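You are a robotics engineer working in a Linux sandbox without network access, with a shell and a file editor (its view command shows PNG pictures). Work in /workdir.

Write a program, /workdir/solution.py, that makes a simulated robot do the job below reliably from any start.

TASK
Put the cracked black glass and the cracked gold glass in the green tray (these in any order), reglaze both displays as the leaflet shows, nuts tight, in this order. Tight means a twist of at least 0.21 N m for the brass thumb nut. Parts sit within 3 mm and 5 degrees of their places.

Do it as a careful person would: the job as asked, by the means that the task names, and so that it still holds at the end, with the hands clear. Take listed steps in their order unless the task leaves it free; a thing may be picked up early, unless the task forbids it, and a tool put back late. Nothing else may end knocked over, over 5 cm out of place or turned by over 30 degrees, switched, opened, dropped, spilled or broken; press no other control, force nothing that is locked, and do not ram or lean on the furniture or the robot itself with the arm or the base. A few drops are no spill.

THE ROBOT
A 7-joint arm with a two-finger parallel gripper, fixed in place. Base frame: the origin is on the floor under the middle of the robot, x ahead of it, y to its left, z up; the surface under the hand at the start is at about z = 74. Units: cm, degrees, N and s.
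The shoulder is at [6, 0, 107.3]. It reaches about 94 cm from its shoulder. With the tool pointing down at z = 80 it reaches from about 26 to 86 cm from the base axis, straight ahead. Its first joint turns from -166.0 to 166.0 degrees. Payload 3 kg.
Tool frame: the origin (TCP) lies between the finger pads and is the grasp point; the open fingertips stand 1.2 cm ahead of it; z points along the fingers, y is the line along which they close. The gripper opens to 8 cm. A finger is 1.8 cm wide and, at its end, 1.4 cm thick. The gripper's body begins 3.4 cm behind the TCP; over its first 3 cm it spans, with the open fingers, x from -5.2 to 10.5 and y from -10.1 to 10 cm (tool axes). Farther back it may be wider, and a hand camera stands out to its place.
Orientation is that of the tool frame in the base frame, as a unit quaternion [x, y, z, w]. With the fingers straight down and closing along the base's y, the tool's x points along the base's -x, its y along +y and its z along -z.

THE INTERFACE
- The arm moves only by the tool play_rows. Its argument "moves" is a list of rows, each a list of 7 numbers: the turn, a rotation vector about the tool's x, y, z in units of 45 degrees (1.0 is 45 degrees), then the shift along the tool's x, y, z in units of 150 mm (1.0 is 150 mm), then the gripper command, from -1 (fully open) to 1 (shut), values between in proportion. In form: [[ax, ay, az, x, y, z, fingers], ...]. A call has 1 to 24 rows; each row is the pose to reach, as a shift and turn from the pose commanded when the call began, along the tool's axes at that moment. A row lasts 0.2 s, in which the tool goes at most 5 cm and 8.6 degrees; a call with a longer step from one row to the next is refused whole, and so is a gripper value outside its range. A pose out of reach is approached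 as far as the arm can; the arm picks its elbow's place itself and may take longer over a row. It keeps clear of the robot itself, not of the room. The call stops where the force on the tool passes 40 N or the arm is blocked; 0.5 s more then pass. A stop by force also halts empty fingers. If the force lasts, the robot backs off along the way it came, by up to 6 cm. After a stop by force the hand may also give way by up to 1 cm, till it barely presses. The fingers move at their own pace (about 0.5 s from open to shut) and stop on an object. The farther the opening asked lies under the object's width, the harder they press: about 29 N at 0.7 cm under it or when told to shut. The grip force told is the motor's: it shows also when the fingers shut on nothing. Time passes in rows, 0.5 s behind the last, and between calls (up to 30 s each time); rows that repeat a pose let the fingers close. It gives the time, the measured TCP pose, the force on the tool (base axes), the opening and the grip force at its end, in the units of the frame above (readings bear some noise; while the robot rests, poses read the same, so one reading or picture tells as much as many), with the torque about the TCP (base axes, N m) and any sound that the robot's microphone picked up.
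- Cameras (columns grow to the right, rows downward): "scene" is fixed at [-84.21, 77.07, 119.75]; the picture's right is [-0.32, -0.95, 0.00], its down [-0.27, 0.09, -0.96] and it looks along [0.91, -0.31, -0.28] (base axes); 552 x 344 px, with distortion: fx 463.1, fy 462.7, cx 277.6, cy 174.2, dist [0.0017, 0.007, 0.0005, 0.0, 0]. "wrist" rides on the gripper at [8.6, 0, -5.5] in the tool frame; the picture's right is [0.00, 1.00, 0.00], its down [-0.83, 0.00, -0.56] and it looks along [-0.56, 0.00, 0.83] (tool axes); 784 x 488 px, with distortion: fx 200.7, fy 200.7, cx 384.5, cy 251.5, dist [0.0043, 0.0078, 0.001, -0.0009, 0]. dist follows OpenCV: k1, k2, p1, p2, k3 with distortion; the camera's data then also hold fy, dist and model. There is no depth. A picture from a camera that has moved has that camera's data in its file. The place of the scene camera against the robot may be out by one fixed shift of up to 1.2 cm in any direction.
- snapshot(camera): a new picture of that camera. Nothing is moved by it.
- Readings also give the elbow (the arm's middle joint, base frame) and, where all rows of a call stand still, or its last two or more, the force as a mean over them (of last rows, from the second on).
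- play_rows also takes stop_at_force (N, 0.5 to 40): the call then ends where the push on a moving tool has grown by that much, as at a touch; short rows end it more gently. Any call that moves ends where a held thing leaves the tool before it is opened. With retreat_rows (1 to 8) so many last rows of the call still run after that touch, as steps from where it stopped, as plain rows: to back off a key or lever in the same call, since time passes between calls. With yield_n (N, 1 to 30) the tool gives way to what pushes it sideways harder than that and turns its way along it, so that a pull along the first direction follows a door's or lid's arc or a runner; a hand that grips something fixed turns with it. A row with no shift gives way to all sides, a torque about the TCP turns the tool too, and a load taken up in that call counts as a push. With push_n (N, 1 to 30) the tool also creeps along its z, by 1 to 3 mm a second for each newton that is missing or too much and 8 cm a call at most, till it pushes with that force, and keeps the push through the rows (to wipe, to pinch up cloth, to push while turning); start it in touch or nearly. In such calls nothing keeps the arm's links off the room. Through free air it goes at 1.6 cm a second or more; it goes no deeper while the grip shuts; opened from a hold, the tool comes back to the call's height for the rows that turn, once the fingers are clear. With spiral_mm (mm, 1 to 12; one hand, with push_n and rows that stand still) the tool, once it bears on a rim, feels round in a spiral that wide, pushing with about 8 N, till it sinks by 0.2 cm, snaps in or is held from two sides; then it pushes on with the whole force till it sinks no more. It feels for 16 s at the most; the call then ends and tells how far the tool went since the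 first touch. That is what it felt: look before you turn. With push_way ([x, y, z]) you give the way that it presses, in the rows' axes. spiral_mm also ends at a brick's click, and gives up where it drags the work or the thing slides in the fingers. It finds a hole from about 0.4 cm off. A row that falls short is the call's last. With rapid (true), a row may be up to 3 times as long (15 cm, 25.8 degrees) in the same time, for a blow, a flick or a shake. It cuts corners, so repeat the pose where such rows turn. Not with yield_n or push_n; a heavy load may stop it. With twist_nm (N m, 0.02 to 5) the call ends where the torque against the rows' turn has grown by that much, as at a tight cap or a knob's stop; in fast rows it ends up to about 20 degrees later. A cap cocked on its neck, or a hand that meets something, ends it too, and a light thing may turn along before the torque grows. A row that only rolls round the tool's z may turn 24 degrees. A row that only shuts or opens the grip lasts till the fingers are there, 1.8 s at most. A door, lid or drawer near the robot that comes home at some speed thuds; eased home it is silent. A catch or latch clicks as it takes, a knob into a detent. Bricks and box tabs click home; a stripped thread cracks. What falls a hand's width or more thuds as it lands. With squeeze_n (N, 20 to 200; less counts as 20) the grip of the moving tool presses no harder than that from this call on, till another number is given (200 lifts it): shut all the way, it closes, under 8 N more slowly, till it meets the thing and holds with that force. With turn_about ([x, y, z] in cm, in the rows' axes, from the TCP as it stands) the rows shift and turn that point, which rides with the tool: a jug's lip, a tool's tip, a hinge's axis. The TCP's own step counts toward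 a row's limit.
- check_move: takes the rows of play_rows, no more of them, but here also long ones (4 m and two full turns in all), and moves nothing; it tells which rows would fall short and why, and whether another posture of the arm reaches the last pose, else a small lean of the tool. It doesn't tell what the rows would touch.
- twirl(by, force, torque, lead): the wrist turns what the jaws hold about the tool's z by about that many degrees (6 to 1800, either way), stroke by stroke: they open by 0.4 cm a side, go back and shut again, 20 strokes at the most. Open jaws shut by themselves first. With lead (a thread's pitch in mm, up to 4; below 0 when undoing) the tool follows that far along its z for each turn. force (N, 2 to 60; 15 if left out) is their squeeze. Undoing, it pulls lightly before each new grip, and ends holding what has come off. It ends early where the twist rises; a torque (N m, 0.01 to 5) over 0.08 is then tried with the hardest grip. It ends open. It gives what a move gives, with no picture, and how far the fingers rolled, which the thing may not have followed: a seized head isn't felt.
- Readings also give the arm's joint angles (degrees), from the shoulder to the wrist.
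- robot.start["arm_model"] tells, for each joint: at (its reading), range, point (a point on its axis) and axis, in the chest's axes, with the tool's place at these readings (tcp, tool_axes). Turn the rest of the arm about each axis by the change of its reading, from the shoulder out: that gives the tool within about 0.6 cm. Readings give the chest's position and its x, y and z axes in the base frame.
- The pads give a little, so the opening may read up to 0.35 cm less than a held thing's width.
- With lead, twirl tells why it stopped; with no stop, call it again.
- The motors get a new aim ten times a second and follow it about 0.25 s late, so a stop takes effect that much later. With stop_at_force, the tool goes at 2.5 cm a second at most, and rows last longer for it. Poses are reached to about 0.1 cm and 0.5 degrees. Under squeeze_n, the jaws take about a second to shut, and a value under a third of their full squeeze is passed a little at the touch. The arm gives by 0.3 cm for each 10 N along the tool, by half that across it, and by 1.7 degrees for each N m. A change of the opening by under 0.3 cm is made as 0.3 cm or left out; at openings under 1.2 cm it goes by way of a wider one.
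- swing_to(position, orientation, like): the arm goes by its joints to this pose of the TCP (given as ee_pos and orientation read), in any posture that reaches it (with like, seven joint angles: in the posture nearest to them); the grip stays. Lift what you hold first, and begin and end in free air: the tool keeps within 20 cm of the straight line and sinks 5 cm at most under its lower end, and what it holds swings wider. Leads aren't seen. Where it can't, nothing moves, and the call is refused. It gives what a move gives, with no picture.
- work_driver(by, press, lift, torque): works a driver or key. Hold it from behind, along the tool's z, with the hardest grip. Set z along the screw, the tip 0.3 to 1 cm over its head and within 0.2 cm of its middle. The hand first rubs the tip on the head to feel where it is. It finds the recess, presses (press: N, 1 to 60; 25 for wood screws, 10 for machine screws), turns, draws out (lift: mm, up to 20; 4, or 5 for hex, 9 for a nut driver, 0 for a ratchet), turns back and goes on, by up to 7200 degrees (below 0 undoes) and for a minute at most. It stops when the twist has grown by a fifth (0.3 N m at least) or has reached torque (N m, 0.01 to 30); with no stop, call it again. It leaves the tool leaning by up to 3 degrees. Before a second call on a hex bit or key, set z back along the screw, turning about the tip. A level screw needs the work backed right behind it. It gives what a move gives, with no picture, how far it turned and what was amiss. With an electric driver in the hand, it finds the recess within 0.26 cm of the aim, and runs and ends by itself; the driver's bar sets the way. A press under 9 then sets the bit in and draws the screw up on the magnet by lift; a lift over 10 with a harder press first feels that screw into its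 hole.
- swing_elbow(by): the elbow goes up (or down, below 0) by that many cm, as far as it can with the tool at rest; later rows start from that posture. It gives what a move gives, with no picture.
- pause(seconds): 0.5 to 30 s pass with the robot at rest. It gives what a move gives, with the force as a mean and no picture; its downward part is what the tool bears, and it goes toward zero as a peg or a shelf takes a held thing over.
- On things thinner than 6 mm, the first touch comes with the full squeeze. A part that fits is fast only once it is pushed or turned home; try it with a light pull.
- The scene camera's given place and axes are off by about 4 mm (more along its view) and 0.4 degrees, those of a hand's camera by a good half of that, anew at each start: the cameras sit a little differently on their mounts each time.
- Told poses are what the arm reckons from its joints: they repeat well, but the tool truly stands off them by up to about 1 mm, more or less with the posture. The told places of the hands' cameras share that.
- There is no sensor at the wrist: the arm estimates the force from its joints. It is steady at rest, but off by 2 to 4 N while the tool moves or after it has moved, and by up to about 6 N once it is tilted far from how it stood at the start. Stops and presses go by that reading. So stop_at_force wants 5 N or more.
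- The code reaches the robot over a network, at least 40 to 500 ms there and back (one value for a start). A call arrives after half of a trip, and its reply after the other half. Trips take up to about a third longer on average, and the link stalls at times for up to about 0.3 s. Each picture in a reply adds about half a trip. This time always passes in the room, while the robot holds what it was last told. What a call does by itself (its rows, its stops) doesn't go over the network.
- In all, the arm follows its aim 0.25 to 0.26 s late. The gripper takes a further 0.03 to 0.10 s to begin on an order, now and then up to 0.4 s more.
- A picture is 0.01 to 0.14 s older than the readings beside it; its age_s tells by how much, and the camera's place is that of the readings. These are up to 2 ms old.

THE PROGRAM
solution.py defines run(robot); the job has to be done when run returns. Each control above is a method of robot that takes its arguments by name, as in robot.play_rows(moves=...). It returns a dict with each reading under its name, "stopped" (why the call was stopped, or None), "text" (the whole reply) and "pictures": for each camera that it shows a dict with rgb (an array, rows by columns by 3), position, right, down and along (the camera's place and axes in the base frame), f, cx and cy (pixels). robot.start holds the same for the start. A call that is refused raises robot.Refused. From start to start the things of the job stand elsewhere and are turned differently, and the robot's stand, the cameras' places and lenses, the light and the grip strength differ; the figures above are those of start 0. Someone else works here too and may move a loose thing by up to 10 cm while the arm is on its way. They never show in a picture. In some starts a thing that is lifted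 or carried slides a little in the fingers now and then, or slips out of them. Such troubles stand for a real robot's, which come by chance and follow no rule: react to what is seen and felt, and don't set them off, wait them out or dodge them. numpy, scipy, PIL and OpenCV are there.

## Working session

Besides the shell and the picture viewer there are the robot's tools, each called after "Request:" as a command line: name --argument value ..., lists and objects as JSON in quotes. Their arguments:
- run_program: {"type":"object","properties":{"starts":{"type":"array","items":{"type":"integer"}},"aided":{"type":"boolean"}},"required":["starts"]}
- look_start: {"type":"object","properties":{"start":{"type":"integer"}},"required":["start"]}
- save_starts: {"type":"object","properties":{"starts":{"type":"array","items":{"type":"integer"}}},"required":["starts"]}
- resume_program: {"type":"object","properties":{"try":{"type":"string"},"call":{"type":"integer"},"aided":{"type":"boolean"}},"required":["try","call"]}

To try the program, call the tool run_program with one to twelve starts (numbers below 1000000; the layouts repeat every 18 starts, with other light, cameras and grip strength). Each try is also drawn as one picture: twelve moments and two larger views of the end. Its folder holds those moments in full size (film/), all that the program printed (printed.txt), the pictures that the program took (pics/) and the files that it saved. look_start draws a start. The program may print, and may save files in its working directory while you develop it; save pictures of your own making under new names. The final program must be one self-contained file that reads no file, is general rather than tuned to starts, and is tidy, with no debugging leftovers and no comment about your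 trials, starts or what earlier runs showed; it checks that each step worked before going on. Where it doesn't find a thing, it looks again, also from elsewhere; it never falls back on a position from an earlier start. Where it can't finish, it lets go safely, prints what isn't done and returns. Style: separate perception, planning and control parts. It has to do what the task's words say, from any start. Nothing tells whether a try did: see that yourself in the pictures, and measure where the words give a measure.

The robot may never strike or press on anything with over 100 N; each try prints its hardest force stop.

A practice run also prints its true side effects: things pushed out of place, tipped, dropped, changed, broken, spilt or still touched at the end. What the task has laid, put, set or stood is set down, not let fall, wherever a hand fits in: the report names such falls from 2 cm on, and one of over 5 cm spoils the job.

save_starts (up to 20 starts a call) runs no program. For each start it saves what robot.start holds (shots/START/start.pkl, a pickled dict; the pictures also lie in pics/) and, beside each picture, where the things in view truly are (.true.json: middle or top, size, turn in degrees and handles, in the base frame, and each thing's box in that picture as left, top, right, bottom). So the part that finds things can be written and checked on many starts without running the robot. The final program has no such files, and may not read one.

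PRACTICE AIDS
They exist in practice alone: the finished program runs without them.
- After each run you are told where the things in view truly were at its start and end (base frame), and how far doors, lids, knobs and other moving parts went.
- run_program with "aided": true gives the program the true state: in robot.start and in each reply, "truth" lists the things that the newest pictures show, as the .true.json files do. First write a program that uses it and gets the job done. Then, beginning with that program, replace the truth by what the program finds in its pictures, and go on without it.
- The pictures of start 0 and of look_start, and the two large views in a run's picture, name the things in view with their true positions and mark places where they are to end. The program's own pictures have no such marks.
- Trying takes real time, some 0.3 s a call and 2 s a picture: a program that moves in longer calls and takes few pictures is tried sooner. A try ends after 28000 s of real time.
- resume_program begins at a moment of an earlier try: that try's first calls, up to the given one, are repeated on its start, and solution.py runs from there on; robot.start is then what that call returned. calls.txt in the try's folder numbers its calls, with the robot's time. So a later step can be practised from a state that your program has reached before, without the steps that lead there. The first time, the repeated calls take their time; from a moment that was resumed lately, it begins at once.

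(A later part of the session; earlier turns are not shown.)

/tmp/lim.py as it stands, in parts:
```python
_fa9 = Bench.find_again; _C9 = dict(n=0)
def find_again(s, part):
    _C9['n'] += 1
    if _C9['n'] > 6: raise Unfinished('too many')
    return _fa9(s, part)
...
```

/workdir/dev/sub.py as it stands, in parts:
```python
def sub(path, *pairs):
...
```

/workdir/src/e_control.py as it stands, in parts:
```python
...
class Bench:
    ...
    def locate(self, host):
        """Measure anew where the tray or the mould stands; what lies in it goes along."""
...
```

```bash
cd /workdir; sed -n 258,356p src/e_control.py; cat src/f_job.py
```

```text
            if score > 0.25 and all(apart(leaflet, other) > 36 for other in self.leaflets):
                self.leaflets.append(fit(LEAFLET, leaflet, pictures, (0.01, 0.5, 0.01, 0.01, 0.01, 2)).pose)
        for kind in self.LOOSE_KINDS:
            sightings = detect(kind, pictures, self.surface, self.EXTENT, (kind.height,), FLAT)
            for sighting in self.unexplained(sightings, pictures, CONVINCING)[:kind.count]:
                self.enter(kind, sighting.pose, pictures)

    def enter(self, kind, frame, pictures):
        """Add a part to the stock, and with it what it is supplied on; a ribbon shows which way round."""
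        part = Part(kind, frame)
        self.parts.append(part)
        supplied = at_height(levelled(frame), self.surface[2, 3] + kind.height)
        if abs(kind.rise(frame, supplied)).max() < 0.6:
            part.pose = supplied
            if kind in (GOLD_GLASS, BLACK_GLASS):
                part.pose = max(supplied, supplied @ pose(yaw=180),
                                key=lambda glass: judge(DISPLAY, glass @ DISPLAY_UNDER_GLASS, pictures).merit)
                self.enter(DISPLAY, part.pose @ DISPLAY_UNDER_GLASS, pictures)
            elif kind.height:
                self.pedestals.append(supplied)
        return part

    def unexplained(self, sightings, pictures, least_merit, sought=None):
        """The sightings that lie in free space and that no known part accounts for; the best first."""
        def buried(sighting):
            bodies = [(leaflet, LEAFLET.faces) for leaflet in self.leaflets]
            bodies += [(self.mould, MOULD.faces[:1])] if sighting.kind.grip else []
            return Relief(bodies, self.surface[2, 3]).room(transform(sighting.pose, sighting.kind.corners), -0.7) < -1

        def accounts_for(part, sighting):
            size = np.array(sighting.kind.size[:2])
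            reach = 0.6 * (size if part.kind.name == sighting.kind.name else size.min())
            return (sighting.kind.grip and np.hypot(*np.linalg.solve(sighting.pose, part.pose)[:2, 3] / reach) < 1
                    and fit(part.kind, part.pose, pictures, FLAT, WIDELY).merit > sighting.merit - 0.1)

        known = [part for part in self.parts if part.kind.grip and part is not sought and part.hold is None]
        clear = [s for s in sightings if s.merit > least_merit * (1.25 if s.kind in (TEETH_UP, TEETH_DOWN) else 1.0)]
        return [s for s in sorted(clear, key=lambda s: -s.merit)
                if not buried(s) and not any(accounts_for(part, s) for part in known)]

    def recognise(self, kind, pictures, area, extent, least_merit, sought):
        """Sightings of a part, however it may lie."""
        sightings = detect(kind, pictures, area, extent, (kind.height,), FLAT)
        for posture in POSTURES.get(kind.name, [kind]) if kind.grip else ():
            sightings += detect(posture, pictures, area, extent, range(5), FALLEN, posture.tumbles)
        return self.unexplained(sightings, pictures, least_merit, sought)

    def searches(self, near):
        """Pictures, with the area that they cover: round the pose `near` first, then all over the bench."""
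        if near is not None:
            yield self.views_of(near), self.under(near), (15, 15)
        for views in self.SURVEYS:
            yield self.survey(views), self.surface, self.EXTENT

    def close_looks(self, kind, near, sought):
        """Look at the likely places of a part one by one, from three sides; yields the sightings at each."""
        examined = []
        for pictures, area, extent in self.searches(near):
            hints = self.recognise(kind, pictures, area, extent, 0.6 * CONVINCING, sought)
            for hint in islice((h for h in hints if all(apart(h.pose, place) > 2 for place in examined)), 3):
                examined.append(hint.pose)
                close = self.views_of(hint.pose, ((0, 150), (0, 90), (0, 30)))
                yield self.recognise(kind, close, self.under(hint.pose), (4, 4), CONVINCING, sought)

    def look_for(self, kind, near=None, sought=None):
        """The best sighting of a part. A display that was in the hand may show its other face."""
        kinds = [kind, OTHER_FACE[kind]] if kind in OTHER_FACE and sought and sought.handled else [kind]
        sightings = []
        for seen in (seen for each in kinds for seen in self.close_looks(each, near, sought)):
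            sightings += seen
            if any(sighting.merit > CERTAIN for sighting in seen):
                break
        if not sightings:
            raise Unfinished(f"the {kind.name} was not found")
        return max(sightings, key=lambda s: s.merit)

    def find(self, kind, near):
        """The waiting part of a kind that lies nearest to a pose."""
        waiting = [part for part in self.parts if part.kind is kind and not part.host]
        if waiting:
            return min(waiting, key=lambda part: apart(part.pose, near))
        sighting = self.look_for(kind)
        return self.enter(sighting.kind, sighting.pose, sighting.pictures)

    def find_again(self, part, host):
        """Find a part that has fallen or been moved. A bar that seems to have swapped its ends has rolled over."""
        for each in dict.fromkeys([host, self.fixture]):
            self.locate(each)
        sighting = self.look_for(part.kind, part.pose, part)
        swapped = part.handled and part.kind in END_FOR_END and sighting.pose[:2, 0] @ part.pose[:2, 0] < 0
        part.kind = END_FOR_END[sighting.kind] if swapped else sighting.kind
        if part.kind.name == NEW_GLASS.name:
            part.kind = FLIPPED_GLASS if part.handled and sighting.lacks(KEY_MARKS) else NEW_GLASS
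        part.pose = sighting.pose @ pose(yaw=180 * swapped)
        part.pose = self.settled(part)[0]

    def settled(self, part):
        """A part's pose, level on what is under it if it lies about so; and how far that may be off."""
        relief = self.relief(part)


# ============================================================================
# The job
# ============================================================================

DISPLAY_Z, GLASS_Z, PAD_Z, PLATE_Z = 0.58, 0.78, 0.98, 1.45
PLATE_TOP = PLATE_Z + 0.8
NUT_Z = STUD_TOP - 0.5            # where a nut is let go, just over the start of the thread
THREAD_PITCH = 0.125
LAST_GAP = 0.13                   # over the plate, from where the nuts are tightened in small steps
TIGHTENING_TORQUE = 0.35          # N m; well over the 0.21 asked for, as the arm's sense of it is rough
RUNNING_SQUEEZE = 20              # N
TIGHTENING_SQUEEZE = 32           # N; the jaws ride over a nut's corners at about 0.012 N m for each N


class Job:
    def __init__(self, robot):
        self.arm = Arm(robot)
        self.bench = Bench(self.arm)
        self.handler = Handler(self.arm, self.bench)
        self.bars, self.nuts = [], []
        self.steps = [("find the mould and the parts", self.get_ready),
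                      ("put the cracked glasses in the tray", self.scrap_glasses),
                      ("lay the displays on their beds", self.lay_displays),
                      ("set the guide bars on their dowels", self.set_bars),
                      ("lay the new glasses", self.lay_glasses),
                      ("lay the press pads", self.lay_pads),
                      ("set the press plate over the studs", self.set_plate),
                      ("put the nuts on the studs", self.start_nuts),
                      ("run the nuts down", self.run_nuts_down),
                      ("tighten the nuts", self.tighten_nuts)]

    def install(self, kind, place, guides_top, **options):
        """Bring a part of a kind to its place in the mould."""
        seat = Seat(self.bench.fixture, place, guides_top - place[2, 3], **options)
        return self.handler.transfer(self.bench.find(kind, seat.pose), seat)

    def sides(self, kind):
        """The signs of x in the mould, the far one from the supply first: no part passes over its fellow."""
        supply = self.bench.find(kind, self.bench.mould)
        near = np.copysign(1, np.linalg.solve(self.bench.mould, supply.pose)[0, 3])
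        return -near, near

    def get_ready(self):
        self.bench.find_mould()
        self.bench.take_stock()

    def scrap_glasses(self):
        bench = self.bench
        tray = bench.find(TRAY, bench.mould)
        bench.locate(tray)
        for kind, x in ((GOLD_GLASS, 1.5), (BLACK_GLASS, -1.5)):
            seat = TraySeat(tray, pose(x, 0, 0.6), 2.0, (2.0, 1.2), symmetry=180)
            self.handler.transfer(bench.find(kind, bench.mould), seat)

    def lay_displays(self):
        for side in self.sides(DISPLAY):
            self.install(DISPLAY, pose(side * BED_X, 0, DISPLAY_Z), PIN_TOP, slack=(0.3, 0.16))

    def set_bars(self):
        self.bars = [self.install(BAR, pose(0, y, 0, yaw), DOWEL_TOP) for y, yaw in ((-BAR_Y, 0), (BAR_Y, 180))]

    def fill_pockets(self, kind, z):
        for side in self.sides(kind):
            near, far = (np.linalg.solve(self.bench.mould, bar.pose) for bar in self.bars)
            self.install(kind, pocket(near, far, side * BED_X, z), BAR.size[2], walled=True)

    def lay_glasses(self):
        self.fill_pockets(NEW_GLASS, GLASS_Z)

    def lay_pads(self):
        self.fill_pockets(PAD, PAD_Z)

    def set_plate(self):
        self.install(PLATE, pose(z=PLATE_Z), STUD_TOP, slack=(0.5, 0.35), studded=True)

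    def start_nuts(self):
        for side in self.sides(NUT):
            self.bench.locate(self.bench.fixture)
            place = pose(side * STUD_X, 0, NUT_Z)
            self.nuts.append(self.install(NUT, place, STUD_TOP, slack=(1.2, 0.3), studded=True))

    def straddle(self, nut):
        """Bring the open fingers round a nut on its stud; returns how far it stands over the plate."""
        arm, bench = self.arm, self.bench
        arm.set_opening(NUT.grip.span + 1.4)
        if apart(arm.tool, nut.pose) > 1:
            bench.locate(bench.fixture)
        stud = bench.mould @ pose(np.sign(np.linalg.solve(bench.mould, nut.pose)[0, 3]) * STUD_X)
        above = tool_pose(*stud[:2, 3], stud[2, 3] + STUD_TOP + 3, 0)
        above = tool_pose(*above[:3, 3], arm.kinematics.bearing(above) + 70)
        bench.go_to(above)
        picture = arm.look()
        guesses = [stud @ pose(z=z, yaw=yaw) for z in np.arange(PLATE_TOP, NUT_Z, 0.3) for yaw in (0, 15)]
        sighting = max((fit(NUT, guess, [picture], (0.02, 0.02, 0.5, 0.3, 0.3, 8)) for guess in guesses),
                       key=lambda s: s.merit)
        if sighting.merit < 0.6 * CONVINCING:
            return None
        nut.pose = sighting.pose
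        tool = at_height(above, nut.pose[2, 3] + 0.45 + FINGERTIPS)
        arm.settle(raised(tool, 0.5))
        arm.lower(tool)
        return nut.pose[2, 3] - stud[2, 3] - PLATE_TOP

    def gap_under(self, nut):
        for _ in range(3):
            gap = self.straddle(nut)
            if gap is not None:
                return gap
            self.bench.locate(self.bench.fixture)
        raise Unfinished("a nut is not seen on its stud")

    def run_nuts_down(self):
        """Always turn the higher nut: one that bears on the plate alone would lever the other off its thread."""
        gaps = dict.fromkeys(self.nuts, np.inf)
        for _ in range(12):
            nut = max(gaps, key=gaps.get)
            if gaps[nut] < LAST_GAP + 0.06:
                break
            angle = np.clip(360 * (self.gap_under(nut) - LAST_GAP) / THREAD_PITCH, 30, 900)
            stopped = self.arm.twirl(angle, RUNNING_SQUEEZE, TIGHTENING_TORQUE, THREAD_PITCH)
            gaps[nut] = self.gap_under(nut) - (0.3 if stopped else 0.0)
        if max(gaps.values()) > 0.45:
            raise Unfinished("a nut does not run down its stud")

    def tighten_nuts(self):
        """Tighten the nuts by turns, till neither gives any more."""
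        arm, firm = self.arm, 0
        for nut in self.nuts[::-1] * 12:
            self.gap_under(nut)
            arm.twirl(150, TIGHTENING_SQUEEZE, TIGHTENING_TORQUE, THREAD_PITCH)
            firm = firm + 1 if self.gap_under(nut) < 0.3 and arm.resists_turning(TIGHTENING_SQUEEZE) else 0
            if firm == 3:
                return
        raise Unfinished("the nuts do not come tight")

    def withdraw(self):
        self.handler.put_back()
        self.arm.set_opening(max(self.arm.asked_opening, self.arm.opening + 0.6))
        self.arm.lift(10)


def run(robot):
    job = Job(robot)
    for index, (_, step) in enumerate(job.steps):
        try:
            step()
        except (Unfinished, robot.Refused) as trouble:
            print(f"Stopped: {trouble}. Not done: " + "; ".join(name for name, _ in job.steps[index:]) + ".")
            break
    else:
        print("Both displays are reglazed and the nuts are tight.")
    job.withdraw()
```

```bash
cd /workdir; cat src/d_planning.py
```

```text
# ============================================================================
# Planning
# ============================================================================

POINTING_DOWN = motion([0, 0, 0, 0, 180, 0])
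FINGERTIPS = 1.2                  # ahead of the TCP
WRIST_TURN = (-108.0, 203.0)      # the tool's heading, counted from the arm's own direction
WRIST_BEHIND, WRIST_ASIDE, WRIST_REACH = 20.7, 8.8, 71.2
HAND = np.vstack([grid((-3.3, 3.3), (-10.1, 10.1), -3.4, 1.5), grid((-5.2, 10.5), (-3, 3), -3.4, 1.5)])
ARM = np.vstack([HAND[HAND[:, 0] < -3] - [0, 0, depth] for depth in (1.5, 3, 5)]
                + [grid((-7, 7), (-7, 7), z, 3.5) for z in (-10, -18, -28)])
LEANS = (0, 6, 12, 18, 24, 30, -6, -12, -18)
RELEASE_GAP = 0.3                 # between each finger and a part that is let go
HIGHEST_RELEASE = 1.3             # over a seat, where the fingers cannot go lower
LONGEST_DRAG = 12
LEANING = 8                       # the tilt from which a part is taken to lean on something
FREE_BENCH = (-45, -18), (36, 30)                 # its corners in the mould's frame


def tool_pose(x, y, z, heading, pitch=0.0, roll=0.0):
    """The tool pointing down, with its camera looking towards `heading`."""
    return pose(x, y, z, heading) @ motion([0, 0, 0, roll, pitch, 0]) @ POINTING_DOWN


def heading_of(tool):
    return yaw_of(tool @ POINTING_DOWN)


def at_height(frame, z):
    return raised(frame, z - frame[2, 3])


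class Kinematics:
    """What the arm can reach, and the way between two poses that its wrist allows."""

    def __init__(self, start):
        self.shoulder = np.add(start["chest position"], start["arm_model"]["point"][0])

    def bearing(self, tool):
        wrist = tool[:3, 3] - WRIST_BEHIND * tool[:3, 2] - self.shoulder
        return np.degrees(np.arctan2(wrist[1], wrist[0]))

    def wrist_turn(self, tool, near=np.mean(WRIST_TURN)):
        return near + wrap(heading_of(tool) - self.bearing(tool) - near)

    def slack(self, tool):
        """How many cm the arm could stretch or fold farther; below 0 if a pose is out of reach."""
        to_flange = tool[:3, 3] - WRIST_BEHIND * tool[:3, 2] - self.shoulder
        axial = to_flange @ tool[:3, 2]
        radial = np.sqrt(to_flange @ to_flange - axial ** 2) - WRIST_ASIDE
        return min(WRIST_REACH - np.hypot(axial, radial), radial - 15)

    def reaches(self, tool):
        return self.slack(tool) > 0 and WRIST_TURN[0] < self.wrist_turn(tool) < WRIST_TURN[1]

    def strain(self, tool):
        """A cost for a pose near the arm's limits; infinite if it, or the way down to it, is out of reach."""
        if not (self.reaches(tool) and self.reaches(raised(tool, 6))):
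            return np.inf
        turn = self.wrist_turn(tool)
        return abs(turn - 20) / 60 + 0.5 * max(turn - 185, 0) + 8 * max(1.0 - self.slack(tool), 0)

    def path(self, start, wrist_turn, targets, stride):
        """Poses along straight lines through the targets, at most `stride` cm apart."""
        def numbers(tool, turn):
            lean = tool[:3, :3] @ tool_pose(0, 0, 0, heading_of(tool))[:3, :3].T
            return np.r_[tool[:3, 3], Rotation.from_matrix(lean).as_rotvec(degrees=True),
                         self.bearing(tool) + turn]

        wrist_turn = self.wrist_turn(start, wrist_turn)
        waypoints = [numbers(start, wrist_turn)]
        for target in targets:
            turn = self.wrist_turn(target, wrist_turn)
            if abs(turn - wrist_turn) > 20:
                turn = self.wrist_turn(target)
            wrist_turn, change = turn, numbers(target, turn) - waypoints[-1]
            count = max(1, int(np.ceil(max(np.linalg.norm(change[:3]) / stride,
                                           np.hypot(np.linalg.norm(change[3:6]), change[6]) / 7.5))))
            strides = np.r_[0.35, 0.7, np.ones(count - 1), 0.7, 0.35] if count > 2 else np.ones(count)
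            waypoints += list(waypoints[-1] + np.outer(np.cumsum(strides) / strides.sum(), change))
        return [motion(w[:6]) @ tool_pose(0, 0, 0, w[6]) for w in waypoints[1:]]


class Relief:
    """The top faces of all that the hand must not touch, over a level floor."""

    def __init__(self, bodies, floor):
        frames = np.array([place @ middle for place, faces in bodies for middle, _ in faces]).reshape(-1, 4, 4)
        frames[:, :3, 2] = (0, 0, 1)
        self.inverses = np.linalg.inv(frames)
        self.halves = np.array([halves for _, faces in bodies for _, halves in faces]).reshape(-1, 2)
        self.floor = floor

    def clearances(self, points, margin=0.0):
        """How far each point can sink before it meets a face that is widened by a margin."""
        local = self.inverses[:, :3, :3] @ points.T + self.inverses[:, :3, 3:]
        over = (abs(local[:, :2]) < self.halves[..., None] + margin).all(1)
        return np.minimum(local[:, 2].min(0, where=over, initial=np.inf), points[:, 2] - self.floor)

    def room(self, points, margin=0.0):
        return self.clearances(points, margin).min(initial=np.inf)

    def emerged(self, kind, frame):
        """A tilted pose, raised by as much as its lower half dips into what lies under it."""
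        points = transform(frame, kind.underside)
        room = self.clearances(points[points[:, 2] < frame[2, 3]])
        return raised(frame, -room.min(where=room > -0.35, initial=0.0))

    def bed(self, kind, frame):
        """The pose in which a part comes to rest on what lies under it."""
        room = self.clearances(transform(frame, kind.underside))
        under = room > -0.35
        if not under.any():
            return frame
        plane = np.c_[np.ones(under.sum()), kind.underside[under, :2]]
        sink, along_x, along_y = linprog([-1, 0, 0], plane, room[under], bounds=[(-9, 9), (-1, 1), (-1, 1)]).x
        return raised(frame, -sink) @ motion([0, 0, 0, *np.degrees([-along_y, along_x]), 0])

    def slide(self, kind, frame, way):
        """The poses of a part, cm by cm, as it is dragged till it is stopped; and whether it grazes anything."""
        core = (abs(kind.underside[:, :2]) < np.array(kind.size[:2]) / 2 - 0.5).all(1)
        for _ in range(LONGEST_DRAG):
            points = transform(frame, kind.underside)
            free = self.clearances(points) > -0.15
            if any(self.room(points[free & core] + [*share * way, 0]) < -0.15 for share in (0.25, 0.5, 0.75, 1)):
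                return
            frame = self.bed(kind, pose(*way) @ frame)
            yield frame, self.room(transform(frame, kind.underside), 0.25) < -0.35


def joined(first, second):
    """Whether two pedestals belong to one rest."""
    return any(apart(first @ pose(side * REST_PITCH), second) < 1.2 for side in (1, -1))


def way_out(mould, part):
    """The shift that draws a part on the bench clear of the mould, which stands on feet and may overhang it."""
    points = transform(np.linalg.solve(mould, part.pose), part.kind.underside)
    depths = np.array(MOULD.size[:2]) / 2 + 0.5 - abs(points[:, :2])
    under = (depths > 0).all(1) & (points[:, 2] < 0.6 - BASE_HEIGHT)
    if not under.any():
        return np.zeros(2)
    axis = depths[under].max(0).argmin()
    return mould[:2, axis] * np.copysign(max(depths[under, axis].max(), 0.3), points[under, axis].mean())


def finger_points(narrowest, widest):
    """Points on the undersides of the fingers as they move between two openings."""
    back = widest / 2 + 1.4
    finger = np.vstack([grid((-0.9, 0.9), (narrowest / 2, back), FINGERTIPS, 0.45),
                        grid((-1.1, 1.1), (back, back + 1.5), -0.8, 0.6)])
    return np.vstack([finger, finger * [1, -1, 1]])


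@dataclass(eq=False)
class Part:
    kind: Kind
    pose: np.ndarray
    hold: np.ndarray = None       # its pose in the tool's frame, while it is in the hand
    host: "Part" = None           # the tray or the mould, once it is in its place there
    handled: bool = False         # whether it has been in the hand
    misses: list = field(default_factory=list)    # tool poses at which it could not be taken
    drags: list = field(default_factory=list)     # directions in which it has been dragged

    def tool_for(self, goal, height=0.0):
        """The pose of the tool that holds it this high over a goal."""
        return raised(goal, height) @ np.linalg.inv(self.hold)


@dataclass
class Seat:
    """Where a part is to end, and how it gets there."""
    host: Part                    # the tray or the mould
    place: np.ndarray             # in the frame of the host
    guided: float                 # the height over the seat from which guides surround it
    slack: tuple = (0.3, 0.27)    # how far its corners may end off: sideways and upwards
    studded: bool = False         # whether the way down over studs may have to be felt for
    walled: bool = False          # whether a part can be led in along a wall
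    symmetry: float = 360.0       # the turn after which any part lies as well in it

    @property
    def pose(self):
        return self.host.pose @ self.place

    def poses(self, kind):
        return [self.pose @ pose(yaw=turn) for turn in np.arange(0, 360, min(kind.symmetry, self.symmetry))]

    def nearest(self, kind, frame):
        return min(self.poses(kind), key=lambda goal: kind.displacement(goal, frame))

    def holds(self, kind, frame, lift=0.0):
        """Whether a part at this pose is in the seat, or no more than `lift` over it."""
        goal = self.nearest(kind, frame)
        rise = kind.rise(goal, frame)
        return (not kind.righting and kind.displacement(goal, frame) < self.slack[0]
                and -0.6 < rise.min() and rise.max() < self.slack[1] + lift)


class TraySeat(Seat):
    def holds(self, kind, frame, lift=0.0):
        """Whether a part lies anywhere inside the tray."""
        corners = transform(np.linalg.solve(self.host.pose, frame), kind.corners)
        return (abs(corners) < (TRAY.size[0] / 2, TRAY.size[1] / 2, 2.0 + lift)).all()


@dataclass
class Grasp:
    tool: np.ndarray              # in the part's frame
    opening: float                # of the fingers on their way down
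    roll: float                   # by which the fingers will turn the part as they shut
    cost: float


@dataclass
class Stroke:
    """The fingertips move a part sideways, to bring it where it can be taken."""
    tool: np.ndarray              # as they begin
    opening: float
    shift: np.ndarray
    bearing: bool = True          # whether they bear on its top; if not, they push its end


class Planner:
    """Chooses how the hand goes about a part, given what lies round it."""

    def __init__(self, relief, mould, kinematics):
        self.relief, self.mould, self.kinematics = relief, mould, kinematics

    def awkwardness(self, tool):
        """A cost for a hand that is near the arm's limits, or far out from where the bench is known to be free."""
        distance = np.linalg.norm(transform(tool, HAND) - self.mould[:3, 3], axis=1).max()
        return self.kinematics.strain(tool) + 0.5 * max(distance - 30, 0)

    def shortfall(self, tool, span, gap, clearance):
        """How far the tool has to stay over a pose for open fingers to keep clear, and what that costs."""
        hand = self.relief.room(transform(tool, HAND), 0.8) - 0.5
        fingers = [self.relief.room(transform(tool, finger_points(span + 2 * margin, span + 2 * gap)), margin)
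                   for margin in (0.08, 0.4)]
        needed, wanted = (max(0.0, clearance - min(room, hand)) for room in fingers)
        return needed, 10 * needed + 8 * min(wanted - needed, 1.0)

    def release(self, kind, tool):
        """How far over a pose the tool lets go, and what that costs."""
        height, cost = self.shortfall(tool, kind.grip.span, RELEASE_GAP, 0.1)
        return height, cost + self.kinematics.strain(tool) if height < HIGHEST_RELEASE else np.inf

    def goal(self, part, goals):
        """Of equally good poses for a part in the hand, the one that the arm suits best, or None."""
        costs = [self.release(part.kind, part.tool_for(goal))[1] for goal in goals]
        return goals[np.argmin(costs)] if np.isfinite(min(costs)) else None

    def grasp(self, part, goals, least=np.inf):
        """The best way, under a cost of `least`, to hold a part both where it lies and at a goal; or None.

        The fingers go as deep as there is room for, so that a part may slide in them and still be held.
        For a thin part they bear lightly on what it lies on.
        """
        kind, best = part.kind, None
        grip, thickness = kind.grip, kind.size[2]
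        clearance = min(0.15, thickness - 0.4)
        for roll, lean, offset, heading in product(grip.rolls, LEANS, grip.offsets, grip.headings):
            cost = (1.5 if lean < 0 else 1.0) * abs(lean) + 1.5 * abs(roll) + 0.5 * offset ** 2 - 0.4 * offset
            if cost >= least:
                continue
            tool = (part.pose @ pose(yaw=heading) @ tool_pose(offset, 0, grip.tips, 0, lean)
                    @ motion([0, 0, 0, roll, 0, 0]) @ pose(z=-FINGERTIPS))
            cost += self.awkwardness(tool)
            cost += 10 * sum(np.linalg.norm(step_between(miss, tool)) < 4 for miss in part.misses)
            if cost >= least:
                continue
            leaning, rolling = abs(np.sin(np.radians([lean, roll])))
            span = grip.span + thickness * rolling
            options = [(*self.shortfall(tool, span, gap, clearance), gap) for gap in (0.7, 0.45, 0.25)]
            rise, crowding, gap = min(options, key=lambda option: option[1] - 5 * option[2])
            if grip.tips + rise - clearance - 0.9 * leaning + span / 2 * rolling > 0.65 * thickness:
                continue
            cost += crowding + 5 * (0.7 - gap)
            held, squared = np.linalg.solve(part.pose, raised(tool, rise)), 0 if kind.flat else roll
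            if cost < least:
                cost += min((self.release(kind, goal @ held @ motion([0, 0, 0, -squared, 0, 0]))[1]
                             for goal in goals), default=np.inf)
            if cost < least:
                best, least = Grasp(held, span + 2 * gap, squared, cost), cost
        return best

    def shift(self, part, goals):
        """The stroke that frees a part, or None. One that is wedged would jam if the fingers bore on it."""
        across, along = part.kind.ranges
        sides = (transform(part.pose, grid((x, x), along, 0, 0.5)) for x in across)
        wedged = tilt_of(part.pose) > LEANING and all(self.relief.room(side, 0.5) < 0 for side in sides)
        return self.push(part, goals) if wedged else self.drag(part, goals)

    def push(self, part, goals):
        """The stroke that pushes a part by one end till the other can be taken, or None."""
        kind, best, least = part.kind, None, np.inf
        for turn, length in product((0, 180), (1.5, 2.5, 3.5, 4.5)):
            frame = part.pose @ pose(yaw=turn)
            way, end = levelled(frame)[:2, 1], kind.size[1] / 2
            ahead = transform(frame, grid((-2, 2), (end, end + length + 0.5), 0, 0.5))
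            grasp = self.relief.room(ahead) > -0.3 and self.grasp(Part(kind, pose(*length * way) @ part.pose), goals)
            for side, reach in ((90, 0.9), (0, 1.4), (180, 1.4)) if grasp else ():
                tool = tool_pose(*transform(frame, (0, -end - reach - 0.6, 0)), yaw_of(frame) + side)
                tools = [pose(*way * s, FINGERTIPS - 0.5) @ tool for s in np.linspace(0, length + 0.6, 6)]
                cost = grasp.cost + self.awkwardness(tools[0]) + length
                if cost < least and self.clear(tools, 0):
                    best, least = Stroke(tools[0], 0, way * (length + 0.6), bearing=False), cost
        return best

    def drag(self, part, goals):
        """The stroke that drags a part to where it lies flat and is easy to take, or None."""
        kind, best, least = part.kind, None, 140.0
        for way in map(unit, yaw_of(part.pose) + np.arange(0, 360, 22.5)):
            outlay = 12 * sum(way @ tried > 0.8 for tried in part.drags) - 20 * way @ part.pose[:2, 2]
            frames, costs = [part.pose], [np.inf]
            for frame, grazes in self.relief.slide(kind, part.pose, way):
                frames.append(frame)
                outlay += 1.5 + 5 * grazes
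                if outlay >= least or self.overhang(frame) > self.overhang(part.pose):
                    break
                grasp = tilt_of(frame) < 3 and self.grasp(Part(kind, frame), goals, least - outlay)
                costs.append(grasp.cost if grasp else np.inf)
                total = outlay + min(max(costs[-margin:]) + 12 * (3 - margin) for margin in (1, 2, 3))
                if total < least:
                    strokes = (self.stroke(kind, frames, lead * way) for lead in (0, 2, 3.5, 4.5))
                    stroke = next(filter(None, strokes), None)
                    if stroke is None:
                        break
                    best, least = stroke, total
        return best

    def overhang(self, frame):
        """How far a pose lies outside the stretch of bench that is known to be free."""
        place = np.linalg.solve(self.mould, frame)[:2, 3]
        return abs(place - place.clip(*FREE_BENCH)).max()

    def stroke(self, kind, frames, lead):
        """How the hand follows a part through some poses, bearing on it so far from its middle; or None."""
        opening, slope, spot = max(kind.grip.span / 2 - 0.7, 0), frames[0][:2, 2], lead @ frames[0][:2, :2]
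        if (abs(spot) > np.maximum(np.array(kind.size[:2]) / 2 - 1, 0.3)).any():
            return None
        tops = [transform(frame, (*spot, kind.size[2])) for frame in frames]
        ways = [[tool_pose(x, y, z + FINGERTIPS, heading) for x, y, z in tops] for heading in range(0, 360, 15)]
        costs = [max(map(self.awkwardness, (tools[0], tools[-1]))) + 20 * abs(slope @ tools[0][:2, 1])
                 + sum(self.shortfall(tool, opening, 0, 0)[1] for tool in tools) if self.clear(tools, opening)
                 else np.inf for tools in ways]
        tools = ways[np.argmin(costs)]
        return Stroke(tools[0], opening, tops[-1][:2] - tops[0][:2]) if np.isfinite(min(costs)) else None

    def clear(self, tools, opening):
        return all(self.shortfall(tool, opening, 0, 0)[0] == 0 for tool in tools)

    def perches(self, kind, pedestals):
        """The best few poses on some pedestals in which a part can be turned upright."""
        def cost(perch):
            tools = [raised(tool, height) for turn in turns_at(kind, perch) for tool in turn for height in (0, 1)]
            outwards = wrap(heading_of(tools[0]) - self.kinematics.bearing(tools[0])) if tools else 0
            if (not kind.righting.outwards[0] < outwards < kind.righting.outwards[1]
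                    or self.relief.room(transform(perch, kind.underside)) < -0.1
                    or not all(map(self.kinematics.reaches, tools))
                    or any(self.relief.room(transform(tool, ARM), 0.3) < 0 for tool in tools)
                    or any(self.shortfall(tool, kind.righting.span, 0.5, 0)[0] > 0 for tool in tools)):
                return np.inf
            grips = [perch @ tool_pose(0, 0, kind.grip.tips + FINGERTIPS, kind.grip.headings[0] + turn)
                     for turn in (0, 180)]
            release = min(self.release(kind, tool)[1] + self.awkwardness(tool) for tool in grips)
            return release + abs(abs(outwards) - 80) / 20

        perches = [top @ pose(yaw=yaw) @ kind.righting.perch for top in pedestals for yaw in range(0, 360, 15)]
        costs = [cost(perch) for perch in perches]
        return [perches[k] for k in np.argsort(costs)[:3] if np.isfinite(costs[k])]


def turns_at(kind, perch):
    """The poses of the tool in each of the turns that bring a perched part upright."""
    place = perch @ np.linalg.inv(kind.righting.perch)
    return [[place @ tool_pose(x, 0, z, 0, lean) @ pose(z=-FINGERTIPS - 0.05) for x, z, lean in turn]
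            for turn in kind.righting.turns]


def slanted_way(kind, goal, rim, end):
    """Poses that dip one end of a flat part into its pocket, push it to the wall and level the part."""
    pivot = pose(0, end * kind.size[1] / 2)
    return [goal @ pose(0, end * y, rim + z) @ pivot @ motion([0, 0, 0, -end * slant, 0, 0]) @ np.linalg.inv(pivot)
            for y, z, slant in ((-0.2, 0.3, 3), (-0.2, -0.3, 3), (0.13, -0.3, 3), (0.13, -0.3, 0))]


def nudge(caught):
    """How far to aim off a seat, in its axes, after a part was caught at these poses against it."""
    pattern = [(0, 0), (0, 0), (1, 0), (-1, 0), (0, 0), (0, 1), (0, -1), (1, 1), (-1, -1)]
    downhill = sum(p[:2, 2] / np.linalg.norm(p[:2, 2]) for p in caught if tilt_of(p) > 1.2)
    return 0.06 * (np.clip(downhill, -2, 2) + np.array(pattern[len(caught) % len(pattern)]))


def pocket(near_bar, far_bar, x, z):
    """The middle of the pocket between two guide bars that face each other."""
    near, far = transform(near_bar, (x, 0.2, 0)), transform(far_bar, (-x, 0.2, 0))
    along = far - near
    return pose(*(near + far)[:2] / 2, z, np.degrees(np.arctan2(-along[0], along[1])))
```

```bash
cd /workdir; cat dev/trace.py; cat dev/mk2.py; cat /tmp/lim.py; cat dev/sub.py; cat dev/ik.py
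```

```text
# ---- dev tracing (not part of the final program) ----
import pickle, sys, time as _time
np.set_printoptions(precision=2, suppress=True, linewidth=170)
LOG = []; _out = open('trace.txt', 'w'); _S = {}
def note(*a): print(*a, file=_out, flush=True)
def _where(n=2):
    f = sys._getframe(n); names = []
    while f and len(names) < 3:
        if f.f_code.co_name not in ('<listcomp>', '<genexpr>', '<lambda>', 'move', '_w'): names.append(f.f_code.co_name)
        f = f.f_back
    return '<'.join(names)
def _rel(P):
    M = _S['job'].bench.mould
    R = np.linalg.solve(M, P); r = step_between(levelled(R), R)
    return f'({R[0,3]:.2f} {R[1,3]:.2f} {R[2,3]:.2f} y{yaw_of(R):.1f} t{r[3]:.1f},{r[4]:.1f})'
def _truth(kind, P):
    T = [t for t in LOG[-1]['truth'] if t['name'] == kind.name and 'centre' in t]
    if not T: return ''
    t = min(T, key=lambda t: np.hypot(*(np.array(t['centre'][:2]) - P[:2, 3])))
    return f' TRUTH {_rel(pose(*t["centre"], t["yaw"]))[:-10]}) tilt {t["tilt"]}'
class _Proxy:
    def __init__(s, r): s.r = r; s.start = r.start; s.Refused = r.Refused; s.n = 0
    def __getattr__(s, name):
        def _w(**k):
            s.n += 1; r = getattr(s.r, name)(**k)
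            if name == 'snapshot':
                a = _S['job'].arm; shot = r['pictures']['wrist']
                LOG.append(dict(label=_where(3), call=s.n, tool=a.tool, mount=a.mount, opening=a.opening, truth=r.get('truth') or [], fits=[], shot={k: v for k, v in shot.items() if k != 'rgb'}))
            elif name == 'twirl': note(f'  #{s.n} twirl {k["by"]:.0f} rolled {r.get("fingers rolled")} strokes {r.get("strokes")} z{r["ee_pos"][2]} q7 {r["joint angles"][6]} t{r["t"]}', r['stopped'] or '')
            elif 'spiral_mm' in k: note(f'  #{s.n} SPIRAL z{r["ee_pos"][2]} t{r["t"]}', r['stopped'], [l for l in r['text'].split('\n') if 'spiral' in l or 'touch' in l])
            elif r.get('stopped'): note(f'  #{s.n} STOP {_where(3)}: {r["stopped"][8:70]} F={r["wrist_force"]} w={r["grip_width"]}')
            elif 'short' in r['text']: note(f'  #{s.n} SHORT {_where(3)}', r['text'][-200:])
            return r
        return _w
def _wrapfit(fn):
    def _w(kind, guess, pictures, *a, **k):
        s = fn(kind, guess, pictures, *a, **k); c = sys._getframe(1).f_code.co_name
        if c == '<genexpr>' and sys._getframe(2).f_code.co_name == 'refresh': c = 'refresh' + '_x' * bool(kind.righting)
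        if c not in ('track', '<listcomp>', '<genexpr>', 'detect', 'accounts_for', 'has_moved'):
            d = step_between(guess, s.pose); LOG[-1]['fits'].append((kind.name, guess, s.pose, s.merit))
            T = [t for t in LOG[-1]['truth'] if t['name'] == kind.name]; tr = ''
            T = [t for t in T if 'centre' in t]
            if T: t = min(T, key=lambda t: np.hypot(*(np.array(t['centre'][:2]) - s.pose[:2, 3]))); tr = f' err{s.pose[:2,3]-t["centre"][:2]}'
            if c == 'measure_hold': tr += f' hold{np.linalg.solve(_S["job"].arm.tool, s.pose)[:3,3]}'
            note(f'  #{_S["robot"].n} {c[:12]:12s} {_rel(s.pose)} m{s.merit:.2f} moved {np.linalg.norm(d[:3]):.2f}/{np.linalg.norm(d[3:]):.1f}{tr}')
        return s
    return _w
fit = _wrapfit(fit); track = _wrapfit(track)
def _kn(k): return next(n for n, v in globals().items() if v is k)
def _trace(cls, name, before=None, after=None):
    fn = getattr(cls, name)
    def _w(self, *a, **k):
        if before: note(before(self, *a, **k))
        r = fn(self, *a, **k)
        if after: note(after(self, r, *a, **k))
        return r
    setattr(cls, name, _w)
_trace(Handler, 'transfer', lambda s, p, *a: f'{p.kind.name} at {_rel(p.pose)} t={s.arm.reading["t"]} #{_S["robot"].n}')
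_trace(Handler, 'approach', None, lambda s, r, *a: '  grasp ' + ('NONE' if r[0] is None else f'h{heading_of(r[0].tool):.0f} {transform(r[0].tool,(0,0,1.2))} lean {180-tilt_of(r[0].tool):.0f} open {r[0].opening:.1f}'))
_trace(Bench, 'look_for', lambda s, k, *a: f'  LOOK_FOR {k.name} #{_S["robot"].n}', lambda s, r, *a: f'   found {_rel(r.pose)} m{r.merit:.2f} {_kn(r.kind)}' + _truth(r.kind, r.pose))
_trace(Handler, 'shove', lambda s, p, k: f'  SHOVE #{_S["robot"].n} {_rel(k.tool @ POINTING_DOWN)} by {k.shift @ s.bench.mould[:2, :2]}')
_trace(Handler, 'turn_over', lambda s, p, k: f'  TURN_OVER #{_S["robot"].n} {_kn(p.kind)} {_rel(k[0])}')
_trace(Bench, 'find_again', None, lambda s, r, p: f'   taken as {_kn(p.kind)} {_rel(p.pose)}')
_trace(Bench, 'review_rest', None, lambda s, r, n: '  pedestals ' + ' '.join(_rel(t) for t in s.pedestals if apart(t, n) < 12))
_trace(Handler, 'lead_in', lambda s, *a: '  LEAD_IN')
_trace(Planner, 'shift', None, lambda s, r, *a: f'  drag plan {r and r.bearing} cpu {_time.process_time():.0f}')
_trace(Handler, 'put_back', lambda s: f'  put_back holding={s.bench.load is not None}')
_trace(Bench, 'find_mould', None, lambda s, r: (LOG.append((s.mould, s.arm.calibration.values.copy())), f'mould {s.mould[:3,3]} {yaw_of(s.mould):.2f} cal {s.arm.calibration.values}')[1])
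_trace(Bench, 'take_stock', None, lambda s, r: 'stock ' + ' '.join(p.kind.name.split()[-1] for p in s.parts) + ' leaflets ' + ' '.join(_rel(l) for l in s.leaflets))
_trace(Job, 'gap_under', None, lambda s, r, n: f'  #{_S["robot"].n} gap {r:.2f} {_rel(n.pose)}')
_trace(Bench, 'locate', lambda s, h: _S.update(before=h.pose) or f'  locate {h.kind.name}', lambda s, r, h: f'   shifted {step_between(_S["before"], h.pose)[[0,1,5]]}' if h.pose is not _S['before'] else '   same')
_hm = Bench.has_moved
def _has_moved(s, h, *a):
    r = _hm(s, h, *a)
    if r: note('  HAS_MOVED', h.kind.name)
    return r
Bench.has_moved = _has_moved
_mv, _lw = Arm.move, Arm.lower; MOVES = []
def move(s, *t, **k):
    a = s.tool; r = _mv(s, *t, **k); MOVES.append((sys._getframe(1).f_code.co_name, _S['robot'].n, a, t[-1], s.tool, r)); return r
def _lower(s, t, *a, **k):
    b = s.tool; r = _lw(s, t, *a, **k); MOVES.append(('lower', _S['robot'].n, b, t, s.tool, r)); return r
Arm.move, Arm.lower = move, _lower
_rt = Arm.resists_turning
def _resists(arm, squeeze):
    seen = []; play = arm.play
    def spy(*a, **k): r = play(*a, **k); seen.append(f'{arm.reading["ft_torque"][2]*100:.0f}/{arm.opening*100-280:.0f}'); g.append(arm.reading['gripper_force']); return r
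    g = []; arm.play = spy; r = _rt(arm, squeeze); del arm.play; note('  RESISTS', r, max(g), *seen); return r
Arm.resists_turning = _resists
_trace(Job, '__init__', lambda s, r: _S.update(job=s) or 'start')
_run = run
def _prepare(robot): return robot
def run(robot):
    _S['robot'] = _Proxy(robot); t = _time.time()
    try: _run(_prepare(_S['robot']))
    finally:
        note(f'real {_time.time()-t:.0f}s cpu {_time.process_time():.0f}s pictures {len(LOG)}'); pickle.dump(LOG, open('log.pkl', 'wb')); pickle.dump(MOVES, open('moves.pkl', 'wb'))
# usage: mk2.py <run> <transfers done> <further transfers|99> [extra dev files] -> solution.py that resumes inside the next transfer
import sys,base64,subprocess,os
exec(open('/workdir/dev/lg.py').read())
M,cal,E=loadrun(sys.argv[1])
class A: pass
b=Bench(A()); b.fixture.pose=M; b.survey=lambda v:[pic(e,cal) for e in E[10:16] if abs(e['tool'][2,3]-M[2,3]-24)<1][:3]; b.take_stock()
print([p.kind.name.split()[-1] for p in b.parts],len(b.pedestals),len(b.leaflets))
blob=base64.b64encode(pickle.dumps(dict(M=M.tolist(),cal=cal.values.tolist(),mount=E[0]['mount'].tolist(),leaflets=[l.tolist() for l in b.leaflets],pedestals=[l.tolist() for l in b.pedestals],parts=[(p.kind.name,p.pose.tolist()) for p in b.parts]))).decode()
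open('/tmp/body.py','w').write(f'''

import base64
_B = pickle.loads(base64.b64decode("{blob}")); _N = dict(done={sys.argv[2]}, more={sys.argv[3]}, n=0); AT_TOOL = True
def _prepare(robot):
    st = robot.start; st.setdefault('arm_model', dict(point=[[5.97, 0, 0]])); st.setdefault('chest position', [0.03, 0, 107.3])
    if 'wrist' not in (st.get('pictures') or {{}}): st['pictures'] = robot.r.snapshot(camera='wrist')['pictures']
    return robot
def get_ready(job):
    arm, b = job.arm, job.bench; arm.mount = np.array(_B['mount']); arm.calibration.values = np.array(_B['cal']); arm.asked_opening = arm.opening
    b.fixture.pose = np.array(_B['M']); LOG.append((b.mould, arm.calibration.values.copy())); K = {{k.name: k for k in (*b.LOOSE_KINDS, DISPLAY)}}
    b.leaflets, b.pedestals = [list(map(np.array, _B[k])) for k in ('leaflets', 'pedestals')]; b.parts = [Part(K[n], np.array(p)) for n, p in _B['parts']]
Job.get_ready = get_ready
_t2, _l2 = Handler.transfer, Bench.locate
def transfer(s, part, seat):
    _N['n'] += 1
    if _N['n'] <= _N['done']:
        part.pose, part.host = seat.pose, seat.host; return part
    if _N['n'] > _N['done'] + _N['more']: raise Unfinished('enough')
    if _N['n'] == _N['done'] + 1:
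        _N['live'] = True
        if AT_TOOL: part.pose = pose(*s.arm.tool[:3, 3], yaw_of(s.bench.mould) + {os.environ.get('YAW', 0)}); part.handled = True
        s.arm.lift(3); s.bench.find_again(part); s.bench.locate(seat.host); s.make_ready(part, seat)
    return _t2(s, part, seat)
Handler.transfer = transfer
if {os.environ.get('OLD', 0)}: Job.sides = lambda s, k: (1, -1)
Bench.locate = lambda s, h: _l2(s, h) if _N.get('live') else None
''')
subprocess.run(['/workdir/build.sh','dev/trace.py','/tmp/body.py']+sys.argv[4:])

_fa9 = Bench.find_again; _C9 = dict(n=0)
def find_again(s, part):
    _C9['n'] += 1
    if _C9['n'] > 6: raise Unfinished('too many')
    return _fa9(s, part)
Bench.find_again = find_again
def sub(path, *pairs):
    s=open('/workdir/'+path).read()
    for a,b in pairs:
        if isinstance(a,tuple):
            i=s.index(a[0]); j=s.index(a[1],i) if a[1] else len(s); assert s.count(a[0])==1,(path,a); s=s[:i]+b+s[j:]; continue
        assert s.count(a)==1,(path,a,s.count(a))
        s=s.replace(a,b)
    open('/workdir/'+path,'w').write(s)
exec(open('/workdir/dev/ob.py').read())
AM=pickle.load(open(sorted(glob.glob('/workdir/shots/*/start.pkl'))[0],'rb'))['arm_model']
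at,rng,pt,ax=[np.array(AM[k],float) for k in ('at','range','point','axis')]
T0=np.eye(4); T0[:3,:3]=np.array(AM['tool_axes']).T; T0[:3,3]=AM['tcp']
def fk(q):
    T=pose(0,0,107.3); el=None
    for i in range(7):
        if i==3: el=transform(T,pt[3])
        T=T@pose(*pt[i])@motion([0,0,0,*(ax[i]*(q[i]-at[i]))])@pose(*-pt[i])
    return T@T0,el
def follow(tools,q):
    out=[]
    for t in tools:
        q0=q.copy()
        r=least_squares(lambda x:np.r_[step_between(t,fk(x)[0])*[10,10,10,3,3,3],0.02*(x-q0)],np.clip(q,rng[:,0]+.1,rng[:,1]-.1),bounds=(rng[:,0],rng[:,1]),max_nfev=30); q=r.x
        out.append((np.abs(step_between(t,fk(q)[0])).max(),q,fk(q)[1]))
    return out
```

```bash
cd /workdir; python3 - <<'E'
exec(open('dev/sub.py').read())
sub('dev/trace.py',("lambda s, r, p: f'   taken as","lambda s, r, p, h: f'   taken as"))
sub('dev/mk2.py',("s.bench.find_again(part); s.bench.locate(seat.host); s.make_ready","s.bench.find_again(part, seat.host); s.make_ready"))
s=open('/tmp/lim.py').read().replace('def find_again(s, part):','def find_again(s, part, host):').replace('_fa9(s, part)','_fa9(s, part, host)'); open('/tmp/lim.py','w').write(s)
E
ls runs/070_start703 runs/068_start703; cat dev/lg.py; sed -n 185,192p runs/068_start703/calls.txt | cut -c1-200
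```

```text
runs/068_start703:
calls.txt
film
film.png
pics
printed.txt
solution.py

runs/070_start703:
calls.txt
film
film.png
log.pkl
moves.pkl
pics
printed.txt
solution.py
trace.txt
import pickle,glob,json,sys,time
from PIL import Image
exec(''.join(open(f).read() for f in sorted(glob.glob('/workdir/src/[a-f]_*.py'))))
np.set_printoptions(precision=2,suppress=True,linewidth=170)
def loadrun(run):
    d=glob.glob(f'/workdir/runs/{run}*')[0]
    L=pickle.load(open(d+'/log.pkl','rb')); cal=Calibration(); M=None
    fs=sorted((f for f in glob.glob(d+'/pics/*_wrist.png')),key=lambda f:int(f.split('/')[-1].split('_')[0]))
    E=[e for e in L if isinstance(e,dict)]; fs=fs[-len(E):]
    for e in L:
        if not isinstance(e,dict): M,cal.values=e[0],e[1].copy()
    for e,f in zip(E,fs): e['file']=f
    return M,cal,E
def pic(e,cal):
    p=Picture(dict(e['shot'],rgb=np.asarray(Image.open(e['file']).convert('RGB'))),cal,e['tool']@e['mount'] if 'mount' in e else None); p.cover_gripper(e['tool'],e['opening']); return p
def draw(p,items,crop=None,k=2,gain=1,gamma=1):
    im=cv2.resize(np.clip(255*(p.rgb*gain/255)**gamma,0,255).astype(np.uint8),None,fx=k,fy=k,interpolation=cv2.INTER_CUBIC)
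    for pts,col in items:
        for u,v in (p.project(pts)+.5)*k-.5:
            if abs(u)<9000 and abs(v)<9000: cv2.circle(im,(int(u*16),int(v*16)),14,col,-1,cv2.LINE_AA,4)
    if crop: im=im[crop[1]*k:crop[3]*k,crop[0]*k:crop[2]*k]
    return im
def save(ims,name='/tmp/a.png',cols=2):
    h=max(i.shape[0] for i in ims);w=max(i.shape[1] for i in ims);rows=-(-len(ims)//cols);O=np.zeros((h*rows,w*min(cols,len(ims)),3),np.uint8)
    for n,i in enumerate(ims): O[(n//cols)*h:(n//cols)*h+i.shape[0],(n%cols)*w:(n%cols)*w+i.shape[1]]=i
    Image.fromarray(O).save(name)
def true(e,name,near=None):
    L=[pose(*t['centre'][:2],t['foot_top_z'][0],t['yaw']+180*('guide bar' in name)) for t in e['truth'] if t['name']==name]
    return L if near is None else min(L,key=lambda P:apart(P,near))
def overlay(p,kind,P,crop=None,k=2,gamma=.75):
    m=find_edges(p,kind.edges,P,1.5); pts=transform(P,m[0]); e=np.full(len(pts),9.); e[m[3]]=misfit(p,P,m)
    if crop is None:
        px=p.project(transform(P,kind.edges[:,:3])); a=np.clip(px.min(0)-15,0,[784,488]).astype(int); b=np.clip(px.max(0)+15,0,[784,488]).astype(int); crop=(*a,*b)
    return draw(p,[(pts[abs(e)<.45],(0,255,0)),(pts[(abs(e)>=.45)&(abs(e)<.9)],(0,160,255)),(pts[abs(e)>=.9],(255,0,0))],crop,k,1,gamma)
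def strip(ims,name='/tmp/a.png',width=1900):
    rows=[[]]
    for i in ims:
        if sum(j.shape[1] for j in rows[-1])+i.shape[1]>width and rows[-1]: rows.append([])
        rows[-1].append(i)
    O=np.zeros((sum(max(i.shape[0] for i in r) for r in rows),max(sum(i.shape[1] for i in r) for r in rows),3),np.uint8); y=0
    for r in rows:
        x=0
        for i in r: O[y:y+i.shape[0],x:x+i.shape[1]]=i; x+=i.shape[1]
        y+=max(i.shape[0] for i in r)
    Image.fromarray(O).save(name)
_loadrun=loadrun
def loadrun(run):
    d=glob.glob(f'/workdir/runs/{run}*')[0]
    if glob.glob(d+'/log.pkl'): return _loadrun(run)
    mount=motion([8.6,0,-5.5,0,0,0]); mount[:3,:3]=np.array([[0,1,0],[-.8272,0,-.5619],[-.5619,0,.8272]]).T; mount=motion(step_between(np.eye(4),mount)); E=[]
    for f in sorted(glob.glob(d+'/pics/*_wrist.png'),key=lambda f:int(f.split('/')[-1].split('_')[0]))[1:]:
        shot=json.load(open(f[:-3]+'json')); E.append(dict(call=int(f.split('/')[-1].split('_')[0]),file=f,shot=shot,mount=mount,tool=camera_pose(shot)@np.linalg.inv(mount),opening=7.,truth=[]))
    c=f'/tmp/cal_{d.split("/")[-1]}.pkl'
    if not glob.glob(c):
        cal=Calibration(); g=search(EMPTY_MOULD,[pic(E[1],cal)],pose(30,0,76),(55,80),count=1,scale=2.)[0][1]
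        g=levelled(detect(EMPTY_MOULD,[pic(E[1],cal)],g,(10,10),(0,-3,3),(1,1,1,.01,.01,3))[0].pose)
        s=calibrate(cal,[pic(e,cal) for e in E[2:11]],g); print('cal support',s.support); pickle.dump((s.pose,cal.values),open(c,'wb'))
    cal=Calibration(); M,cal.values=pickle.load(open(c,'rb')); return M,cal,E
def sheet(E,crop=(140,0,640,400),k=.6,name='/tmp/a.png',width=1900):
    ims=[]
    for e in E:
        im=np.asarray(Image.open(e['file']).convert('RGB'))[crop[1]:crop[3],crop[0]:crop[2]]; im=cv2.resize(im,None,fx=k,fy=k,interpolation=cv2.INTER_AREA if k<1 else cv2.INTER_CUBIC).copy()
        cv2.putText(im,str(e['call']),(3,16),0,.55,(255,0,255),2); ims.append(im)
    strip(ims,name,width)
185 368.6 s play_rows
186 369.1 s snapshot
187 371.2 s play_rows
188 372.8 s play_rows
189 375.5 s play_rows
190 377.4 s play_rows
191 377.9 s snapshot
192 380.2 s play_rows
```

```bash
cd /workdir; python3 dev/mk2.py 068_start703 6 1 /tmp/lim.py; cat runs/068_start703/printed.txt; cat runs/068_start711/printed.txt
```

```text
2028 solution.py
['tray', 'glass', 'glass', 'pad', 'pad', 'glass', 'display', 'bar', 'bar', 'nut', 'nut', 'plate', 'glass', 'display'] 6 2
The new white glass has slipped from the fingers.
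Stopped: the new white glass was not found. Not done: lay the new glasses; lay the press pads; set the press plate over the studs; put the nuts on the studs; tighten the nuts.
The bare display has slipped from the fingers.
The new white glass has slipped from the fingers.
The new white glass has slipped from the fingers.
Stopped: the new white glass was not found. Not done: lay the new glasses; lay the press pads; set the press plate over the studs; put the nuts on the studs; tighten the nuts.
```

Request:
resume_program --try "068_start703" --call 189

```text
start 703: the program ran to its end; ended at 552 s after 73 calls; force stops 0; side effects: none; picture: runs/082_start703/film.png
truly, at the start (base frame, cm): cracked black glass middle [9.9, 62.6, 76.8], turned -45.0 degrees; scrap top [28.7, 66.5, 74.4], turned -133.0 degrees; cracked gold glass middle [16.4, 56.1, 76.8], turned -45.0 degrees; bare display middle [8.8, 61.4, 76.6], turned -45.0 degrees; new white glass middle [47.6, 29.9, 76.6], turned -46.0 degrees; orange press pad middle [0.5, 68.1, 76.7], turned -51.0 degrees; black guide bar middle [52.3, 57.9, 74.7], turned 118.0 degrees; bare display middle [15.3, 55.0, 76.6], turned -45.0 degrees; new white glass middle [53.9, 23.3, 76.6], turned -46.0 degrees; orange press pad middle [19.1, 83.8, 76.7], turned -35.0 degrees; black guide bar middle [25.6, 36.9, 74.7], turned 133.0 degrees; clear press plate middle [67.1, 36.1, 75.7], turned -25.0 degrees; brass thumb nut middle [51.0, 9.9, 74.7], turned 57.0 degrees; brass thumb nut middle [57.2, 12.9, 74.7], turned 116.0 degrees; display rest middle [12.0, 58.2, 75.2], turned -45.0 degrees; bonding mould middle [39.2, 47.8, 76.8], turned -45.0 degrees
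truly, at the end (base frame, cm): cracked black glass middle [27.6, 65.4, 74.7], turned 47.0 degrees; scrap top [28.7, 66.5, 74.4], turned -133.0 degrees; cracked gold glass middle [29.7, 67.6, 74.5], turned 47.0 degrees; bare display middle [36.2, 50.8, 76.7], turned -45.0 degrees; new white glass middle [36.2, 50.8, 76.9], turned -45.0 degrees; orange press pad middle [0.5, 68.1, 76.7], turned -51.0 degrees; black guide bar middle [43.8, 52.4, 76.7], turned -45.0 degrees; bare display middle [42.1, 44.9, 76.7], turned -45.0 degrees; new white glass middle [54.0, 23.2, 76.6], turned -46.0 degrees; orange press pad middle [19.1, 83.8, 76.7], turned -35.0 degrees; black guide bar middle [34.6, 43.3, 76.7], turned 135.0 degrees; clear press plate middle [67.1, 36.1, 75.7], turned -25.0 degrees; brass thumb nut middle [51.0, 9.9, 74.7], turned 57.0 degrees; brass thumb nut middle [57.2, 12.9, 74.7], turned 116.0 degrees; bonding mould middle [39.2, 47.8, 76.8], turned -45.0 degrees; green tray middle [28.7, 66.5, 75.2], turned -133.0 degrees
Stopped: enough. Not done: lay the new glasses; lay the press pads; set the press plate over the studs; put the nuts on the studs; run the nuts down; tighten the nuts.
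```

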